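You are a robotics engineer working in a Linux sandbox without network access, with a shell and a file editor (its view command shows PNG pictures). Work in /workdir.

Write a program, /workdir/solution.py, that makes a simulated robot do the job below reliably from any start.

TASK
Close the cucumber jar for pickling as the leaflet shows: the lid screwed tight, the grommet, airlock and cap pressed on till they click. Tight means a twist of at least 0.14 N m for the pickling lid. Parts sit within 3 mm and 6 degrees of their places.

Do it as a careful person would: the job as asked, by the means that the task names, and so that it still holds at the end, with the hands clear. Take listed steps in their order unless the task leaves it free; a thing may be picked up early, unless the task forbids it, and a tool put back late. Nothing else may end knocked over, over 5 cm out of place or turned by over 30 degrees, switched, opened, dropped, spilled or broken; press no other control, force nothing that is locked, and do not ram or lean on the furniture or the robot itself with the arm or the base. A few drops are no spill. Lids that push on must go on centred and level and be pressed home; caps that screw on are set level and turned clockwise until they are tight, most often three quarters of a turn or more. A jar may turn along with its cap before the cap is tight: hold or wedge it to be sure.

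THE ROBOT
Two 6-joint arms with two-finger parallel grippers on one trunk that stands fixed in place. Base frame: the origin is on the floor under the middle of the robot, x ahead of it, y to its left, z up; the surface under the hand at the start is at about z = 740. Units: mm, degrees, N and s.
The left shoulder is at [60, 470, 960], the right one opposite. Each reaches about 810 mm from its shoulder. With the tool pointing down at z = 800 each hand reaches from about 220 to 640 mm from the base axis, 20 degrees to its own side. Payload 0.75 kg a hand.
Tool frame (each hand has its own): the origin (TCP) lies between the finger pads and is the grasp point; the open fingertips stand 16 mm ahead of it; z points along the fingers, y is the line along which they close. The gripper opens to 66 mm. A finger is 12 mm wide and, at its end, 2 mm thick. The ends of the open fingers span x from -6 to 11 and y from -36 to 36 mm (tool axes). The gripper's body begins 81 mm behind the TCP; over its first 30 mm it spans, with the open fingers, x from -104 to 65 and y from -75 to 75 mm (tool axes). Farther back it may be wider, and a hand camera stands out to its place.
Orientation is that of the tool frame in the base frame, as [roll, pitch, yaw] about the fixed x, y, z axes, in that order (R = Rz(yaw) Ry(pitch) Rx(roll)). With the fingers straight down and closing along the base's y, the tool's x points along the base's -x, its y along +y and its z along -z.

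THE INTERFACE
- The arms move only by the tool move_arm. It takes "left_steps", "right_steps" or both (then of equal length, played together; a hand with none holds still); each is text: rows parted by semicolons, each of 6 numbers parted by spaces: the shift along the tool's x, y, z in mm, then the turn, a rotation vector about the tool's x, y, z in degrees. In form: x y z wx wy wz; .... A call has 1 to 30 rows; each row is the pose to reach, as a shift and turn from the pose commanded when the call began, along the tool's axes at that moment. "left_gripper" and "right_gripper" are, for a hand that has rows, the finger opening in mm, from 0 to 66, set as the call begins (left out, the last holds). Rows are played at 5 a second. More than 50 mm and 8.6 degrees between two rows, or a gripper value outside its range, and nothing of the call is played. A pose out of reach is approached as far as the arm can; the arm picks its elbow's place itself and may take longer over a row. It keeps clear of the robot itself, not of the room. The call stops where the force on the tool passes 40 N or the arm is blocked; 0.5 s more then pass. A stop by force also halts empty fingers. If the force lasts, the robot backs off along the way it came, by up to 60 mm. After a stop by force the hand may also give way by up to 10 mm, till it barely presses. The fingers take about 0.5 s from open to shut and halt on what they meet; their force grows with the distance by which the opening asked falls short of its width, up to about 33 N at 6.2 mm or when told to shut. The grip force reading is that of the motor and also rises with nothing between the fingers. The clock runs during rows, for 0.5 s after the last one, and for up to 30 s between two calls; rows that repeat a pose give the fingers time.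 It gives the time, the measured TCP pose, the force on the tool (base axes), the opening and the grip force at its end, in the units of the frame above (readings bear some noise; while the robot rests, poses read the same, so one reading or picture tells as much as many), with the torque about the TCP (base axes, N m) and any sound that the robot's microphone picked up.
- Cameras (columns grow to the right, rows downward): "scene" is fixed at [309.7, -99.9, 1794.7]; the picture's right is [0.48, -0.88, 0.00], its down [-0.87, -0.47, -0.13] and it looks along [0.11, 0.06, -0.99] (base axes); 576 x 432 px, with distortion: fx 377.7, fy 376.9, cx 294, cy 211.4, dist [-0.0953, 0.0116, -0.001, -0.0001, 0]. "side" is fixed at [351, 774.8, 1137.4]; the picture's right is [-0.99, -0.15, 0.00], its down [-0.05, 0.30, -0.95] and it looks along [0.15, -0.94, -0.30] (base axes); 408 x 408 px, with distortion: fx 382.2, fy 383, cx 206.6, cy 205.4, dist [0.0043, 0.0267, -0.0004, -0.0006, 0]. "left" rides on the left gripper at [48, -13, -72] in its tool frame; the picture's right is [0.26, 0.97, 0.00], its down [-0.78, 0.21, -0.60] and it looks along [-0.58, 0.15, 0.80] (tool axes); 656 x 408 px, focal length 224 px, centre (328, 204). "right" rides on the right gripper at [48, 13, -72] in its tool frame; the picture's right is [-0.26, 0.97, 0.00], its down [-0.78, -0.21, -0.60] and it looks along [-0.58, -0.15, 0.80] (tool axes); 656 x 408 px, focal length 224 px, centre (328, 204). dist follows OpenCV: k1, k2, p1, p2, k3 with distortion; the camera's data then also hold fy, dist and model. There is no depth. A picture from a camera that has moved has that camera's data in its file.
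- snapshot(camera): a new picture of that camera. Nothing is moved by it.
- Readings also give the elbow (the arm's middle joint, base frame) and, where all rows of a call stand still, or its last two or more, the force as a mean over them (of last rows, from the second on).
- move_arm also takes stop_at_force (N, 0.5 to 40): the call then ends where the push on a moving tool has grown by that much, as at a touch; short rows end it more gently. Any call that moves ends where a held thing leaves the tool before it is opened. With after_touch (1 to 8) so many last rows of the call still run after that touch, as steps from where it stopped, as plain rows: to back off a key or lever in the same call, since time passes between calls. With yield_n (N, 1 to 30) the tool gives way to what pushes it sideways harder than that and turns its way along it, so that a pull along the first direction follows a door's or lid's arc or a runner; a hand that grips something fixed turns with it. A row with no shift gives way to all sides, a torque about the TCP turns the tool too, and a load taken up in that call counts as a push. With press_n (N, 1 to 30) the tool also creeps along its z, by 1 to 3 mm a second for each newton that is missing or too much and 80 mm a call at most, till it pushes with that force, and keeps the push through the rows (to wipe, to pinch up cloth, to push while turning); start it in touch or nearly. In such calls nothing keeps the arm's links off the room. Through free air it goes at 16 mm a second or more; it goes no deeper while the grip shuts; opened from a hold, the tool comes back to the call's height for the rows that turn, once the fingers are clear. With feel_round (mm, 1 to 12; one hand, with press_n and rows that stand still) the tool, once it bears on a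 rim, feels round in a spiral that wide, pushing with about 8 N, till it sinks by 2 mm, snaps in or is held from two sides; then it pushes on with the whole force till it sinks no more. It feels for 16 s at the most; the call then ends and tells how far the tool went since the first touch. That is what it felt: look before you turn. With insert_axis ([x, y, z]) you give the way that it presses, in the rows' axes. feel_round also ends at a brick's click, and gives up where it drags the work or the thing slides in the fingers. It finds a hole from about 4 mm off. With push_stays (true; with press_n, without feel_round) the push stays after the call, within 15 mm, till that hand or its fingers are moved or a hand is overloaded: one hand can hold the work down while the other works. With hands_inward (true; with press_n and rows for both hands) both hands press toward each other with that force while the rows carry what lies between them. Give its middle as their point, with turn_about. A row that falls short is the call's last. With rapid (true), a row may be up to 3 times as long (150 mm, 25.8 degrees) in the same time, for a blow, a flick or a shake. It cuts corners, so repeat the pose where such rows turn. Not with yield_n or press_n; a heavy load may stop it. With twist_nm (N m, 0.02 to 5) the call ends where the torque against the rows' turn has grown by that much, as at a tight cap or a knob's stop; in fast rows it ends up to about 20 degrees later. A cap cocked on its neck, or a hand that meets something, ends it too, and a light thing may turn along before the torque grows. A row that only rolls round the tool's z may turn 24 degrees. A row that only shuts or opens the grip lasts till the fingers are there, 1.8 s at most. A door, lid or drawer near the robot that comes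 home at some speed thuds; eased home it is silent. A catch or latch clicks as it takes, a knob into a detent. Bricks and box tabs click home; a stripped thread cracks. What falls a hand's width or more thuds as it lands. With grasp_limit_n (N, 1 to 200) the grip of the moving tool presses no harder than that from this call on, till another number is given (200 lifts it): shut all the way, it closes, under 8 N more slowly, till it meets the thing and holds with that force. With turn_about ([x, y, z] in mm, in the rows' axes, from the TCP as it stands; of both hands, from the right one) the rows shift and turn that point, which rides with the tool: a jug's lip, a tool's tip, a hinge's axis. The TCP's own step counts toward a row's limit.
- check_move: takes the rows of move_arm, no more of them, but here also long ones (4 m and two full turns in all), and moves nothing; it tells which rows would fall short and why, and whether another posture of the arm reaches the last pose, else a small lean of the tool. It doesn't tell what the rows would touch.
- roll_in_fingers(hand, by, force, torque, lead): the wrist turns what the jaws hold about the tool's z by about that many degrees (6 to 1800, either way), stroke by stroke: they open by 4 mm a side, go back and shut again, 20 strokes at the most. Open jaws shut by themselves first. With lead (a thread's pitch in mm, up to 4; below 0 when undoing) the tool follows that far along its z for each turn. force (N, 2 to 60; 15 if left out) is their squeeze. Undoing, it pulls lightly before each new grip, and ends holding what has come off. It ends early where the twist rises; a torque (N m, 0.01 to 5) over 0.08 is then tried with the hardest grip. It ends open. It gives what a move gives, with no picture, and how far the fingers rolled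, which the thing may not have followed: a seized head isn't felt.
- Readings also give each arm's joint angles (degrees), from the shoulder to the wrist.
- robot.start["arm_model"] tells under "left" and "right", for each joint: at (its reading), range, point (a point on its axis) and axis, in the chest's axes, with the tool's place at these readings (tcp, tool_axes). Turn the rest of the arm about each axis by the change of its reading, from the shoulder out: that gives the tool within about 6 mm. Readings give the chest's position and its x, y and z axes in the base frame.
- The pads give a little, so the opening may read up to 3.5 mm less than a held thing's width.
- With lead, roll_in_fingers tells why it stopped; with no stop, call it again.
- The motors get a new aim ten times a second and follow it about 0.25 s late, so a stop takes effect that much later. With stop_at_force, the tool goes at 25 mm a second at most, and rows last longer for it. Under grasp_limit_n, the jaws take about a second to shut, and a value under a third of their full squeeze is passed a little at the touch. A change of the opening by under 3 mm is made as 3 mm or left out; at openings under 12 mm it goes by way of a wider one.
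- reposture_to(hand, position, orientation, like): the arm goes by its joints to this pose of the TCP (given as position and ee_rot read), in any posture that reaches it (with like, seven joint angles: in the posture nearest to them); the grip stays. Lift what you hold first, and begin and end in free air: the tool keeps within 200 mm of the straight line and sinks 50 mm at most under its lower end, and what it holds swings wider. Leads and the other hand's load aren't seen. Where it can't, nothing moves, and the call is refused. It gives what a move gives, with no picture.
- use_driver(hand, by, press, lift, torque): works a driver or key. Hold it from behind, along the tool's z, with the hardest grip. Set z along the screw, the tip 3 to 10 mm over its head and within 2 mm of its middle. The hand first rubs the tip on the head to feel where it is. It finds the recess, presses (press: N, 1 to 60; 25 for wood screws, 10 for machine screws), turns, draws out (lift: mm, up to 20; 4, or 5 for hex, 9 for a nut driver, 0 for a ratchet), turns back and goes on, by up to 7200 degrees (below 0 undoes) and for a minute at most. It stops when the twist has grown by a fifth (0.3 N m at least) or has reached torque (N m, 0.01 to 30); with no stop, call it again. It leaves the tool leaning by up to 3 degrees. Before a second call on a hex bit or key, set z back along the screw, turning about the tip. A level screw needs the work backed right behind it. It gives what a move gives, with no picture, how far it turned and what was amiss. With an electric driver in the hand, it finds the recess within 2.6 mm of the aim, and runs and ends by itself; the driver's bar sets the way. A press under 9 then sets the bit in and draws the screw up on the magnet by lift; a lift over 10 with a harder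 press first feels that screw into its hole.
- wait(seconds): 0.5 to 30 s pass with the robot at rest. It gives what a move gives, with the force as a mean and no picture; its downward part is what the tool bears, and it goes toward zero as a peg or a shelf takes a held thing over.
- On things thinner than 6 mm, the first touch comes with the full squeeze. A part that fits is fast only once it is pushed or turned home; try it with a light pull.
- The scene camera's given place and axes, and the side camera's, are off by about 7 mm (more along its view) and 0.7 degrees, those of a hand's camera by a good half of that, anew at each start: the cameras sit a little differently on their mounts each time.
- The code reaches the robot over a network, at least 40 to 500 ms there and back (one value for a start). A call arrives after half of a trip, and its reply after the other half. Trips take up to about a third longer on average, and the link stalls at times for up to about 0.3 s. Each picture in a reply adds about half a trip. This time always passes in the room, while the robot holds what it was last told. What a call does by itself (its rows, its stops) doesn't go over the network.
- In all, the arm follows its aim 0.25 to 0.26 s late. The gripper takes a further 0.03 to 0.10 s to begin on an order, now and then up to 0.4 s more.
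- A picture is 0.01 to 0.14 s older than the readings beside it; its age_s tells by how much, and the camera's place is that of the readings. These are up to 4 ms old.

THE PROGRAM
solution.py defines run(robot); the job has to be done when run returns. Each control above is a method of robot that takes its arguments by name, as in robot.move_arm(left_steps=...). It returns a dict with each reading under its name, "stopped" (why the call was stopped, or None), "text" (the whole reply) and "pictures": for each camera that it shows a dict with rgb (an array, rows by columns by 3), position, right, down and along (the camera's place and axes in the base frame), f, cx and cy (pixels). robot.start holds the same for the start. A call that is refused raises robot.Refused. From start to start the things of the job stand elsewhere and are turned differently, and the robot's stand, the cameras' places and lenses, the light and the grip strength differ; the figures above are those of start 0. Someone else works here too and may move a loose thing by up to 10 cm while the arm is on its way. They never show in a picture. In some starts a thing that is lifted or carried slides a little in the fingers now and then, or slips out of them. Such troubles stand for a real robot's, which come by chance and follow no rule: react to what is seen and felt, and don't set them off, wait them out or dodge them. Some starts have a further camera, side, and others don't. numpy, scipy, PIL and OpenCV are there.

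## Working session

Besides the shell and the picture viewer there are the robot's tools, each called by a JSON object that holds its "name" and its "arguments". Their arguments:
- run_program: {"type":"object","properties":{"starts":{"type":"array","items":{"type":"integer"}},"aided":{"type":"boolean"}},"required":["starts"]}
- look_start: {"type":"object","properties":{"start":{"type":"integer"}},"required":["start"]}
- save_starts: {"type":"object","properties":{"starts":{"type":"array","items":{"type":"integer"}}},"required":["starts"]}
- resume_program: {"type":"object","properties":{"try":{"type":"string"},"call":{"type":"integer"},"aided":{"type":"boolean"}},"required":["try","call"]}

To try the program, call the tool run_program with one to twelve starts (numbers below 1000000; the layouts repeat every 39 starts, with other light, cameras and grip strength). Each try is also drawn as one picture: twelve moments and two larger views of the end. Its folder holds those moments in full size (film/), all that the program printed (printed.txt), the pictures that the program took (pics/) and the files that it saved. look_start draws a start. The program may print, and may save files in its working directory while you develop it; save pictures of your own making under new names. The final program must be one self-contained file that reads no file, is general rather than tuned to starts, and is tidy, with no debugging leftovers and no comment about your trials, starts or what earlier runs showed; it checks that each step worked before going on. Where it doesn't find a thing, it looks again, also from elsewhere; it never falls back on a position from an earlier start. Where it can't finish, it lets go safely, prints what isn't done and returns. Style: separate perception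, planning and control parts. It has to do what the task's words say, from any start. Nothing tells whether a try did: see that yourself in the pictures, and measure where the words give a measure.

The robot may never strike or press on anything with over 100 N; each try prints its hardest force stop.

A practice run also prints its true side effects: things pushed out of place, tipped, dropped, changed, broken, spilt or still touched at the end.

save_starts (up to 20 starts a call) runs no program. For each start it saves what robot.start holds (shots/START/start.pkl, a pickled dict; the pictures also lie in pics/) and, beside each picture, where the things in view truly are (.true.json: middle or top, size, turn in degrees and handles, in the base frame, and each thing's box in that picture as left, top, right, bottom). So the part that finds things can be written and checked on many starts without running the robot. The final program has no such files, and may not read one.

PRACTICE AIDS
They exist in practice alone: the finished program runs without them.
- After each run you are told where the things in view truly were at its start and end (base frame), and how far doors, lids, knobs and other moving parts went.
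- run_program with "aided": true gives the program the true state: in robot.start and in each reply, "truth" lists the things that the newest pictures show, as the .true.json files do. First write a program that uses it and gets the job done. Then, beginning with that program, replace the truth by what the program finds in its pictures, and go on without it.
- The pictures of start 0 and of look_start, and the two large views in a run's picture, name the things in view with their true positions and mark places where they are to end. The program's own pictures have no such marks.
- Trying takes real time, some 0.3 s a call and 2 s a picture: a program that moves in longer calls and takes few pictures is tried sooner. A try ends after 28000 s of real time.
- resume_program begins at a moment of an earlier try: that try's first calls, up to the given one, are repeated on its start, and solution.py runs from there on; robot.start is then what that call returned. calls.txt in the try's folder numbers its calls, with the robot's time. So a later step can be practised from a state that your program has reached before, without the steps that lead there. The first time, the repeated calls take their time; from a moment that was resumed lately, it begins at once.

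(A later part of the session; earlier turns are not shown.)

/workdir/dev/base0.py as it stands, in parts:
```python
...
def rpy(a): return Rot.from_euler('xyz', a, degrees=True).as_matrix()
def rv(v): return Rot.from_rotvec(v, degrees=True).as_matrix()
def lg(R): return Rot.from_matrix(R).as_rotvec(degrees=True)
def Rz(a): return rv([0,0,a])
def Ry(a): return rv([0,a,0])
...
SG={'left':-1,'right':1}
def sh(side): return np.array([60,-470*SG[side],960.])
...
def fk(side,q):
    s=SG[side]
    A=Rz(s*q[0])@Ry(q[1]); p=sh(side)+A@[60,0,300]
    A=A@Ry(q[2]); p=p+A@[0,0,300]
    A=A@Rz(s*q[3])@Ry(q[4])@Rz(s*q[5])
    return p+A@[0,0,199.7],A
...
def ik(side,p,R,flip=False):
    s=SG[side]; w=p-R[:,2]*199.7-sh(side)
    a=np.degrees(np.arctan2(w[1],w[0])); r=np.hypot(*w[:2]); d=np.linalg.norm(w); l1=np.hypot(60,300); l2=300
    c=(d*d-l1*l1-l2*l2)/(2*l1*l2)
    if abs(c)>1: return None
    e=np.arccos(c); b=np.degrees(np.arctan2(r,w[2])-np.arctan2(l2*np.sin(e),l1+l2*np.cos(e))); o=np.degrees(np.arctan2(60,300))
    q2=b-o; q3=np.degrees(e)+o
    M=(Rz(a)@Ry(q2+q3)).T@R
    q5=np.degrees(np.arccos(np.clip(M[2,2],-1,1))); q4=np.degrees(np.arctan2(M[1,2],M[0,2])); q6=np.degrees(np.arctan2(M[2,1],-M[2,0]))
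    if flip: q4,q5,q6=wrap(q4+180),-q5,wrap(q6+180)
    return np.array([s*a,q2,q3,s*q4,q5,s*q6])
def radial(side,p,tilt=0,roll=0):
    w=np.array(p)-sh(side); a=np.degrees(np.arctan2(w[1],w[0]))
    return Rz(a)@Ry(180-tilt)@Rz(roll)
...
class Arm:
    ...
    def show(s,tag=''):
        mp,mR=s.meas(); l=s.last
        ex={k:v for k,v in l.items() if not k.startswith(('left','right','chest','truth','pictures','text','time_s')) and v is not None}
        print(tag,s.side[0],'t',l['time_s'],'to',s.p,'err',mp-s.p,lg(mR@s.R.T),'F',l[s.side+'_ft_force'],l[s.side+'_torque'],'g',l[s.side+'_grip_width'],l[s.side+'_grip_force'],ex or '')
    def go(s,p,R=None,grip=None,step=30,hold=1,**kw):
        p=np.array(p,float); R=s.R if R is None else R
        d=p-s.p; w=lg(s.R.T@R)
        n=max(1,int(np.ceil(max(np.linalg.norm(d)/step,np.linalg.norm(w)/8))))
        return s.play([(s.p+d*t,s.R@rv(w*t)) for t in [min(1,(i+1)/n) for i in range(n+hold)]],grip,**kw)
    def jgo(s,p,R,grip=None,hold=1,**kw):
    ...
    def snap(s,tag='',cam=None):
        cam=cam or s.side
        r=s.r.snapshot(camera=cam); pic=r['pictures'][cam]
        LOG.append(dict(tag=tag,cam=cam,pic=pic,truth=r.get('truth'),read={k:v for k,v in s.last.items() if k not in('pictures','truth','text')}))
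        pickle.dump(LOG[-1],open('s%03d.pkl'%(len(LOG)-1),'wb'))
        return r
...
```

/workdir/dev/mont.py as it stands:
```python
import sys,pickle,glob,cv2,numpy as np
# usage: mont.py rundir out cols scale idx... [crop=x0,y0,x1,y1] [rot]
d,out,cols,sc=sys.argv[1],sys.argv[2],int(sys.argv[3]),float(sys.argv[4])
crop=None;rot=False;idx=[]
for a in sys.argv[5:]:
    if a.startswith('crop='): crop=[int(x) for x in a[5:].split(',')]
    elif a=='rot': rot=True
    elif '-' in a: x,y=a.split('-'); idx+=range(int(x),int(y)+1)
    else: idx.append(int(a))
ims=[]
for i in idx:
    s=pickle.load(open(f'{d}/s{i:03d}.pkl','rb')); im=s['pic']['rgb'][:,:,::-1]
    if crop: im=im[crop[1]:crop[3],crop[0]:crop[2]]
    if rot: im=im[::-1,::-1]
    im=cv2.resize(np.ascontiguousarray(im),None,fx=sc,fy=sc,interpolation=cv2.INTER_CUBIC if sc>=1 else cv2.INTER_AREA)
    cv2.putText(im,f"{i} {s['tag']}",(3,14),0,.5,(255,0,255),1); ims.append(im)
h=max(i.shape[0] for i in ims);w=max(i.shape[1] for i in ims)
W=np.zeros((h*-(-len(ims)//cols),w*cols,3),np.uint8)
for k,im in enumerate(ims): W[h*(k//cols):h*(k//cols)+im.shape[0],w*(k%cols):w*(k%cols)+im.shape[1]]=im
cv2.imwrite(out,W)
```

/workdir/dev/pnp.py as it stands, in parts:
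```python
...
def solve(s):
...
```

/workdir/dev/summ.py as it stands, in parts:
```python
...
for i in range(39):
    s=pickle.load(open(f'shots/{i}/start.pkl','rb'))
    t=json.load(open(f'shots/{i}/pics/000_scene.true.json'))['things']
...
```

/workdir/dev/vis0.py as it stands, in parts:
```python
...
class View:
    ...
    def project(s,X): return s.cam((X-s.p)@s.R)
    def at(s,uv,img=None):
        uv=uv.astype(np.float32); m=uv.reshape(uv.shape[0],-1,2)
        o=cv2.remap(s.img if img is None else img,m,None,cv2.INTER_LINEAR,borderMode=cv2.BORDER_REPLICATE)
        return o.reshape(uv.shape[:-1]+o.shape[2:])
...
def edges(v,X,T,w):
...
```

```bash
cd /workdir; cat > dev/kin2.py <<'E'
from vis0 import *
np.set_printoptions(precision=2)
def model(o,x,mode,ex=0):
    side=o['side']; q=ik(side,o['tp'],o['tR']); s=SG[side]
    A=Rz(s*q[0])@Ry(q[1]+q[2]); a4=A[:,2]*s; a5=(A@Rz(s*q[3]))[:,1]; R=o['tR']
    m=np.cross(R@[-.15,0,1],[0,0,-1]); t4,t5,t6=m@a4,m@a5,m@R[:,2]*s
    dq=x[:6]+ex
    if 'g' in mode: dq=dq+[0,x[12]*(np.sin(np.radians(q[1]+11))-.5),0,x[13]*t4,x[14]*t5,0]
    if 'k' in mode: dq=dq+[0,0,0,x[15]*np.tanh(t4*30),x[16]*np.tanh(t5*30),x[17]*np.tanh(t6*60)]
    p,R=fk(side,q+dq)
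    pc=o['tR'].T@(o['p0']-o['tp']); Rc=o['tR'].T@o['R0']
    R=R@rv(x[9:12]); p,R=p+R@(pc+x[6:9]),R@Rc
    if 't' in mode: p=p+x[21:24]
    if 'b' in mode: p=sh(side)+rv(x[18:21])@(p-sh(side)); R=rv(x[18:21])@R
    return p,R,(t4,t5)
for d in ['runs/006_start0','runs/006_start10','runs/006_start37']:
  for side in SG:
    O=[o for o in pickle.load(open(d+'/poses2.pk','rb')) if o['side']==side and o['n']>=3]
    for o in O: o['L']=np.linalg.cholesky(np.linalg.inv(np.linalg.inv(o['H'])*.5+np.diag([.3]*3+[.05]*3)**2)).T
    for mode in ('','t','tb','tk','tg','tgk'):
        def res(x):
            return np.r_[np.concatenate([o['L']@np.r_[o['p']-m[0],lg(o['R']@m[1].T)] for o in O for m in [model(o,x,mode)]]),x*np.r_[[.5]*6,[.2]*3,[1]*3,[1]*9,[.1]*3]]
        r=least_squares(res,np.zeros(24),loss='soft_l1'); e=r.fun[:-24].reshape(-1,6)
        print(d[-7:],side[0],mode.ljust(3),len(O),'cost %.0f'%r.cost,*([r.x.round(1)] if mode in('tgk',) else []))
E
python3 dev/kin2.py
```

```text
_start0 l     25 cost 111
_start0 l t   25 cost 89
_start0 l tb  25 cost 87
_start0 l tk  25 cost 88
_start0 l tg  25 cost 88
_start0 l tgk 25 cost 86 [ 0.2 -0.1  0.2 -0.7  0.3  0.2 -1.2 -2.9  1.2  0.   0.3 -0.  -0.   0.2 -0.1 -0.  -0.1  0.1 -0.   0.  -0.   2.6 -1.1  0.6]
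_start0 r     23 cost 155
_start0 r t   23 cost 115
_start0 r tb  23 cost 109
_start0 r tk  23 cost 113
_start0 r tg  23 cost 112
_start0 r tgk 23 cost 111 [-0.6  0.3 -0.2  1.2 -1.   4.   3.  -3.8 -1.5 -0.1  0.3  0.5 -0.1  0.2  0.2  0.  -0.2 -0.  -0.  -0.   0.  -5.8 -0.   4.3]
start10 l     23 cost 144
start10 l t   23 cost 53
start10 l tb  23 cost 50
start10 l tk  23 cost 53
start10 l tg  23 cost 52
start10 l tgk 23 cost 52 [ 0.1 -0.1 -0.1  0.1 -1.9  1.  -3.2 -2.1  3.7 -0.3 -0.1 -0.2  0.1  0.2  0.  -0.   0.1 -0.  -0.   0.   0.  -8.   0.7  1. ]
start10 r     25 cost 170
start10 r t   25 cost 81
start10 r tb  25 cost 73
start10 r tk  25 cost 78
start10 r tg  25 cost 78
start10 r tgk 25 cost 77 [-0.7  0.   0.2  2.   1.9 -1.2  2.4 -0.8  5.9 -0.6  0.3 -0.3  0.1  0.2  0.3  0.  -0.  -0.1 -0.  -0.  -0.   7.7 -3.   4. ]
start37 l     24 cost 71
start37 l t   24 cost 34
start37 l tb  24 cost 30
start37 l tk  24 cost 33
start37 l tg  24 cost 33
start37 l tgk 24 cost 32 [-0.2 -0.   0.5  0.8  0.3  0.1  4.1 -0.2 -1.2  0.1 -0.2 -0.   0.   0.1  0.1  0.  -0.   0.   0.   0.  -0.   4.2  1.2  3.6]
start37 r     25 cost 146
start37 r t   25 cost 33
start37 r tb  25 cost 27
start37 r tk  25 cost 32
start37 r tg  25 cost 30
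start37 r tgk 25 cost 29 [-1.3 -0.2  0.1  4.4  2.4 -2.4  4.7 -1.2  0.7 -0.  -0.  -0.4  0.1  0.1  0.  -0.  -0.1  0.  -0.   0.  -0.   8.9 -3.9 -0.5]
```

```bash
cd /workdir
cat dev/base0.py > solution.py; cat >> solution.py <<'E'
import sys
def run(robot):
    sys.stdout=open('log.txt','w',buffering=1)
    L=Arm(robot,'left'); A=Arm(robot,'right'); D=[]
    def rec(tag): D.append((tag,A.p.copy(),A.R.copy(),{k:v for k,v in A.last.items() if k not in('pictures','truth')})); pickle.dump(D,open('d.pk','wb'))
    p=[400,-520,900]; A.jgo([380,-480,1030],radial('right',p)); A.jgo(p,radial('right',p))
    # finger pictures before the leaflet
    p=[680,30,900]; L.jgo([600,60,1000],radial('left',p,60)); L.jgo(p,radial('left',p,60))
    for g in (66,50,34,18,0):
        L.go(L.p,grip=g,hold=4); L.snap('fing%d'%g)
    L.jgo([500,100,1000],radial('left',p,60),grip=66)
    # side views
    for p,t,n in (([560,235,790],60,'lid'),([425,215,780],55,'weight'),([365,107,772],55,'grommet'),([465,87,785],55,'press'),([530,-80,780],58,'airlock')):
        R=radial('left',p,t)
        if ik('left',np.array(p)+[0,0,120],R) is None or ik('left',np.array(p),R) is None: continue
        L.jgo(np.array(p)+[0,0,120],R); L.go(p); L.snap(n); L.go(np.array(p)+[0,0,120])
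    # the right gripper seen by the left camera
    p=[370,100,1040]; L.jgo(p,Rz(-90)@Ry(180-55))
    p=[380,-130,1010]
    for roll in (0,45,90,135,180):
        A.jgo(p,Rz(roll-60+30)@Ry(180)); L.last=A.last; L.snap('grip%d'%roll); A.snap('grip',cam='side')
    p=[300,520,1020]; L.jgo(p,radial('left',p))
    for p,t in (([370,-300,960],45),([355,-310,900],60),([345,-315,850],55)):
        A.jgo(p,radial('right',p,t)); A.snap('jar')
    A.go([345,-315,1000])
    for p,t in (([530,-150,790],45),):
        R=radial('right',p,t); A.jgo(np.array(p)+[0,0,230],R); A.go(np.array(p)+[0,0,60]); A.snap('airlock'); A.go(np.array(p)+[0,0,230])
    A.snap('scene',cam='scene')
    # pressing on the table
    for p,t,d in (([450,-500,800],0,0),([640,-480,800],40,30)):
        R=Rz(d)@radial('right',p,t); A.jgo(np.array(p)+[0,0,200],R,grip=0); A.go(p); rec('free')
        for k in range(5):
            A.go(np.array(p)+[0,6,25],quiet=True); A.go(p,step=5); rec('repeat')
        for z in range(765,715,-4):
            A.go([p[0],p[1],z],step=5,hold=3); rec('press')
            if A.last['stopped'] or np.linalg.norm(A.last['right_ft_force'])>31: break
        A.snap('pressed'); A.go(p); A.go(np.array(p)+[0,0,100])
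E
```

```text
(no output)
```

{"name": "run_program", "arguments": {"starts": [0], "aided": true}}

```text
start 0: the program crashed; ended at 22 s after 15 calls; force stops 0; side effects: none; picture: runs/007_start0/film.png
truly, at the start (base frame, mm): cucumber jar middle [415.0, -274.0, 822.0], turned -85.0 degrees; pickle press middle [490.0, 63.0, 759.0], turned -114.0 degrees; pickling weight middle [455.0, 194.0, 757.0], turned -97.0 degrees; airlock float middle [346.0, -361.0, 761.0], turned 143.0 degrees; pickling lid middle [605.0, 208.0, 758.0], turned 75.0 degrees; grommet middle [382.0, 87.0, 748.0], turned -148.0 degrees; airlock middle [564.0, -119.0, 757.0], turned 45.0 degrees; airlock cap middle [358.0, -95.0, 746.0], turned -89.0 degrees; airlock block middle [550.0, -250.0, 754.0], turned -90.0 degrees
truly, at the end (base frame, mm): cucumber jar middle [415.0, -274.0, 822.0], turned -85.0 degrees; pickle press middle [490.0, 63.0, 759.0], turned -114.0 degrees; pickling weight middle [455.0, 194.0, 757.0], turned -97.0 degrees; airlock float middle [346.0, -361.0, 761.0], turned 143.0 degrees; pickling lid middle [605.0, 208.0, 758.0], turned 75.0 degrees; grommet middle [382.0, 87.0, 748.0], turned -148.0 degrees; airlock middle [564.0, -119.0, 757.0], turned 45.0 degrees; airlock cap middle [358.0, -95.0, 746.0], turned -89.0 degrees; airlock block middle [550.0, -250.0, 754.0], turned -90.0 degrees; pickling leaflet middle [850.0, -26.0, 873.0], turned -94.0 degrees
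Traceback (most recent call last):
  File "solution.py", line 92, in run
    L.jgo(np.array(p)+[0,0,120],R); L.go(p); L.snap(n); L.go(np.array(p)+[0,0,120])
    ~~~~~^^^^^^^^^^^^^^^^^^^^^^^^^
  File "solution.py", line 61, in jgo
    assert q1 is not None and (q1>=LO).all() and (q1<=HI).all(),(p,q1)
           ^^^^^^^^^^^^^^^^^^^^^^^^^^^^^^^^^^^^^^^^^^^^^^^^^^^^
AssertionError: (array([560, 235, 910]), array([  25.17,   21.07,  112.96,  180.  ,   14.03, -180.  ]))
```

```bash
cd /workdir; d=$(ls -d runs/*_start0 | tail -1); echo $d; cat > dev/stiff.py <<'E'
from base0 import *
import sys
def jac(side,q):
    p,R=fk(side,q); J=[]
    for e in np.eye(6)*1e-3:
        a,b=fk(side,q+e); J.append(np.r_[(a-p)/1000/np.radians(1e-3),lg(b@R.T)*1e3])
    return np.array(J).T
D=pickle.load(open(sys.argv[1]+'/d.pk','rb')); X=[];Y=[]
for tag,p,R,l in D:
    q=ik('right',np.array(l['right_position']),rpy(l['right_ee_rot'])); dq=q-ik('right',p,R); t=jac('right',q).T@np.r_[l['right_ft_force'],l['right_torque']]
    print(tag,np.array(l['right_position']),p[2],l['right_ft_force'],dq,l['stopped'] or ''); X.append(dq);Y.append(t)
X=np.array(X);Y=np.array(Y)
for j in range(6):
    c=np.polyfit(np.radians(X[:,j]),Y[:,j],1); print(j,c,np.std(np.polyval(c,np.radians(X[:,j]))-Y[:,j]))
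E
python3 dev/stiff.py $d; grep -n stopped $d/log.txt; python3 -c "
import pickle,glob
print([(i,pickle.load(open(f,'rb'))['tag']) for i,f in enumerate(sorted(glob.glob('$d/s*.pkl')))])"
```

```text
runs/007_start0
[(0, 'fing66'), (1, 'fing50'), (2, 'fing34'), (3, 'fing18'), (4, 'fing0')]Traceback (most recent call last):
  File "/workdir/dev/stiff.py", line 8, in <module>
    D=pickle.load(open(sys.argv[1]+'/d.pk','rb')); X=[];Y=[]
                  ~~~~^^^^^^^^^^^^^^^^^^^^^^^^^^
FileNotFoundError: [Errno 2] No such file or directory: 'runs/007_start0/d.pk'
```

```bash
cd /workdir; sed -i 's/    if flip: q4/    if abs(q4)>100: q4/' solution.py dev/base0.py
```

```text
(no output)
```

{"name": "run_program", "arguments": {"starts": [0], "aided": true}}

```text
start 0: the program ran to its end; ended at 158 s after 107 calls; force stops 0; side effects: none; picture: runs/008_start0/film.png
truly, at the start (base frame, mm): cucumber jar middle [415.0, -274.0, 822.0], turned -85.0 degrees; pickle press middle [490.0, 63.0, 759.0], turned -114.0 degrees; pickling weight middle [455.0, 194.0, 757.0], turned -97.0 degrees; airlock float middle [346.0, -361.0, 761.0], turned 143.0 degrees; pickling lid middle [605.0, 208.0, 758.0], turned 75.0 degrees; grommet middle [382.0, 87.0, 748.0], turned -148.0 degrees; airlock middle [564.0, -119.0, 757.0], turned 45.0 degrees; airlock cap middle [358.0, -95.0, 746.0], turned -89.0 degrees; airlock block middle [550.0, -250.0, 754.0], turned -90.0 degrees
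truly, at the end (base frame, mm): cucumber jar middle [415.0, -274.0, 822.0], turned -85.0 degrees; pickle press middle [490.0, 63.0, 759.0], turned -114.0 degrees; pickling weight middle [455.0, 194.0, 757.0], turned -97.0 degrees; airlock float middle [346.0, -361.0, 761.0], turned 143.0 degrees; pickling lid middle [605.0, 208.0, 758.0], turned 75.0 degrees; grommet middle [382.0, 87.0, 748.0], turned -148.0 degrees; airlock middle [564.0, -119.0, 757.0], turned 45.0 degrees; airlock cap middle [358.0, -95.0, 746.0], turned -89.0 degrees; airlock block middle [550.0, -250.0, 754.0], turned -90.0 degrees; box of cheese cloth middle [935.0, -570.0, 810.0], turned -96.0 degrees; pinwheel middle [400.0, 806.0, 755.0], turned 11.0 degrees; pinwheel middle [480.0, 806.0, 755.0], turned -100.0 degrees
```

```bash
cd /workdir; d=$(ls -d runs/*_start0 | tail -1); echo $d; python3 dev/stiff.py $d; grep -n stopped $d/log.txt; python3 -c "
import pickle,glob
print([(i,pickle.load(open(f,'rb'))['tag']) for i,f in enumerate(sorted(glob.glob('$d/s*.pkl')))])"
```

```text
runs/008_start0
free [ 451.8 -497.6  801.5] 800.0 [1.2, -0.7, 1.4] [-0.09 -0.07 -0.26  1.26  0.13 -0.56] 
repeat [ 451.8 -494.1  800.9] 800.0 [0.6, 1.0, 1.3] [ 0.42  0.02 -0.27  1.26  0.15 -0.55] 
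repeat [ 451.7 -493.5  801.2] 800.0 [0.8, 0.5, 1.7] [ 0.51 -0.04 -0.24  1.26  0.18 -0.47] 
repeat [ 451.8 -493.9  801.6] 800.0 [-0.2, 1.2, 1.3] [ 0.45 -0.07 -0.29  1.25  0.26 -0.52] 
repeat [ 451.3 -493.2  801.1] 800.0 [-0.2, 0.2, 2.3] [ 0.55 -0.03 -0.22  1.25  0.26 -0.43] 
repeat [ 451.1 -494.   800.2] 800.0 [-0.6, -0.5, 0.9] [ 0.43  0.07 -0.17  1.26  0.1  -0.55] 
press [ 452.9 -494.5  766.8] 765.0 [1.3, -0.2, 1.3] [ 0.37 -0.04 -0.45  1.38  0.28 -0.58] 
press [ 452.2 -494.2  762.4] 761.0 [0.6, 0.7, 0.9] [ 0.41 -0.03 -0.35  1.4   0.28 -0.56] 
press [ 452.1 -494.2  758. ] 757.0 [0.9, -0.1, 2.1] [ 0.41  0.01 -0.32  1.42  0.21 -0.59] 
press [ 452.5 -494.2  756.5] 753.0 [-1.4, -0.7, 10.0] [ 0.41 -0.35 -0.32  1.43  0.48 -0.6 ] 
press [ 452.6 -494.3  756.3] 749.0 [-6.2, -0.3, 18.9] [ 0.4  -0.95 -0.24  1.43  0.89 -0.61] 
press [ 452.7 -494.4  756.2] 745.0 [-10.0, 0.3, 27.6] [ 0.39 -1.52 -0.23  1.43  1.46 -0.63] 
press [ 452.8 -494.4  756.1] 741.0 [-13.1, 0.0, 33.0] [ 0.39 -2.1  -0.22  1.43  2.02 -0.63] 
free [ 641.1 -477.3  799.9] 800.0 [0.4, -0.7, 1.6] [ 0.    0.37 -0.56  0.55  0.91  0.36] 
repeat [ 639.9 -472.2  799.5] 800.0 [-0.1, 0.4, 1.6] [ 0.5   0.22 -0.14  0.94  0.7  -0.01] 
repeat [ 640.  -471.9  799.3] 800.0 [0.2, 0.7, 1.6] [ 0.54  0.25 -0.16  0.96  0.67 -0.  ] 
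repeat [ 639.7 -471.9  799.6] 800.0 [-0.4, 1.0, 1.2] [ 0.54  0.17 -0.07  0.98  0.67 -0.02] 
repeat [ 639.  -472.   799.4] 800.0 [-1.9, 1.7, 1.0] [0.52 0.11 0.05 0.88 0.69 0.11] 
repeat [ 639.2 -471.5  799.1] 800.0 [-1.4, 1.6, 1.0] [0.58 0.17 0.01 0.89 0.64 0.13] 
press [ 636.8 -471.5  761.4] 765.0 [-3.0, 0.8, 2.4] [0.56 0.27 0.28 0.53 0.71 0.44] 
press [ 636.8 -471.6  758.1] 761.0 [-3.3, 1.5, 1.6] [0.53 0.18 0.35 0.69 0.74 0.27] 
press [ 637.4 -472.1  757. ] 757.0 [-7.3, 0.9, 7.1] [ 0.47 -0.16  0.49  1.    0.75 -0.05] 
press [ 637.7 -472.2  756.8] 753.0 [-15.7, 0.7, 13.2] [ 0.35 -0.57  0.51  0.66  1.2   0.31] 
press [ 638.2 -472.   756.7] 749.0 [-19.3, 0.6, 19.8] [ 0.33 -1.04  0.68  0.75  1.35  0.33] 
press [ 638.6 -472.1  756.5] 745.0 [-27.1, 0.0, 25.7] [ 0.22 -1.46  0.78  0.73  1.7   0.24] 
0 [86.56 -0.43] 0.3235661894963913
1 [265.22  -1.19] 0.7423789126201926
2 [116.     0.08] 0.31203831866598236
3 [ 5.04 -0.09] 0.11283494093825037
4 [101.98  -0.56] 0.3726793428799779
5 [0.74 0.03] 0.03389531158855304
[(0, 'fing66'), (1, 'fing50'), (2, 'fing34'), (3, 'fing18'), (4, 'fing0'), (5, 'lid'), (6, 'weight'), (7, 'grommet'), (8, 'press'), (9, 'airlock'), (10, 'grip0'), (11, 'grip'), (12, 'grip45'), (13, 'grip'), (14, 'grip90'), (15, 'grip'), (16, 'grip135'), (17, 'grip'), (18, 'grip180'), (19, 'grip'), (20, 'jar'), (21, 'jar'), (22, 'jar'), (23, 'airlock'), (24, 'scene'), (25, 'pressed'), (26, 'pressed')]
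```

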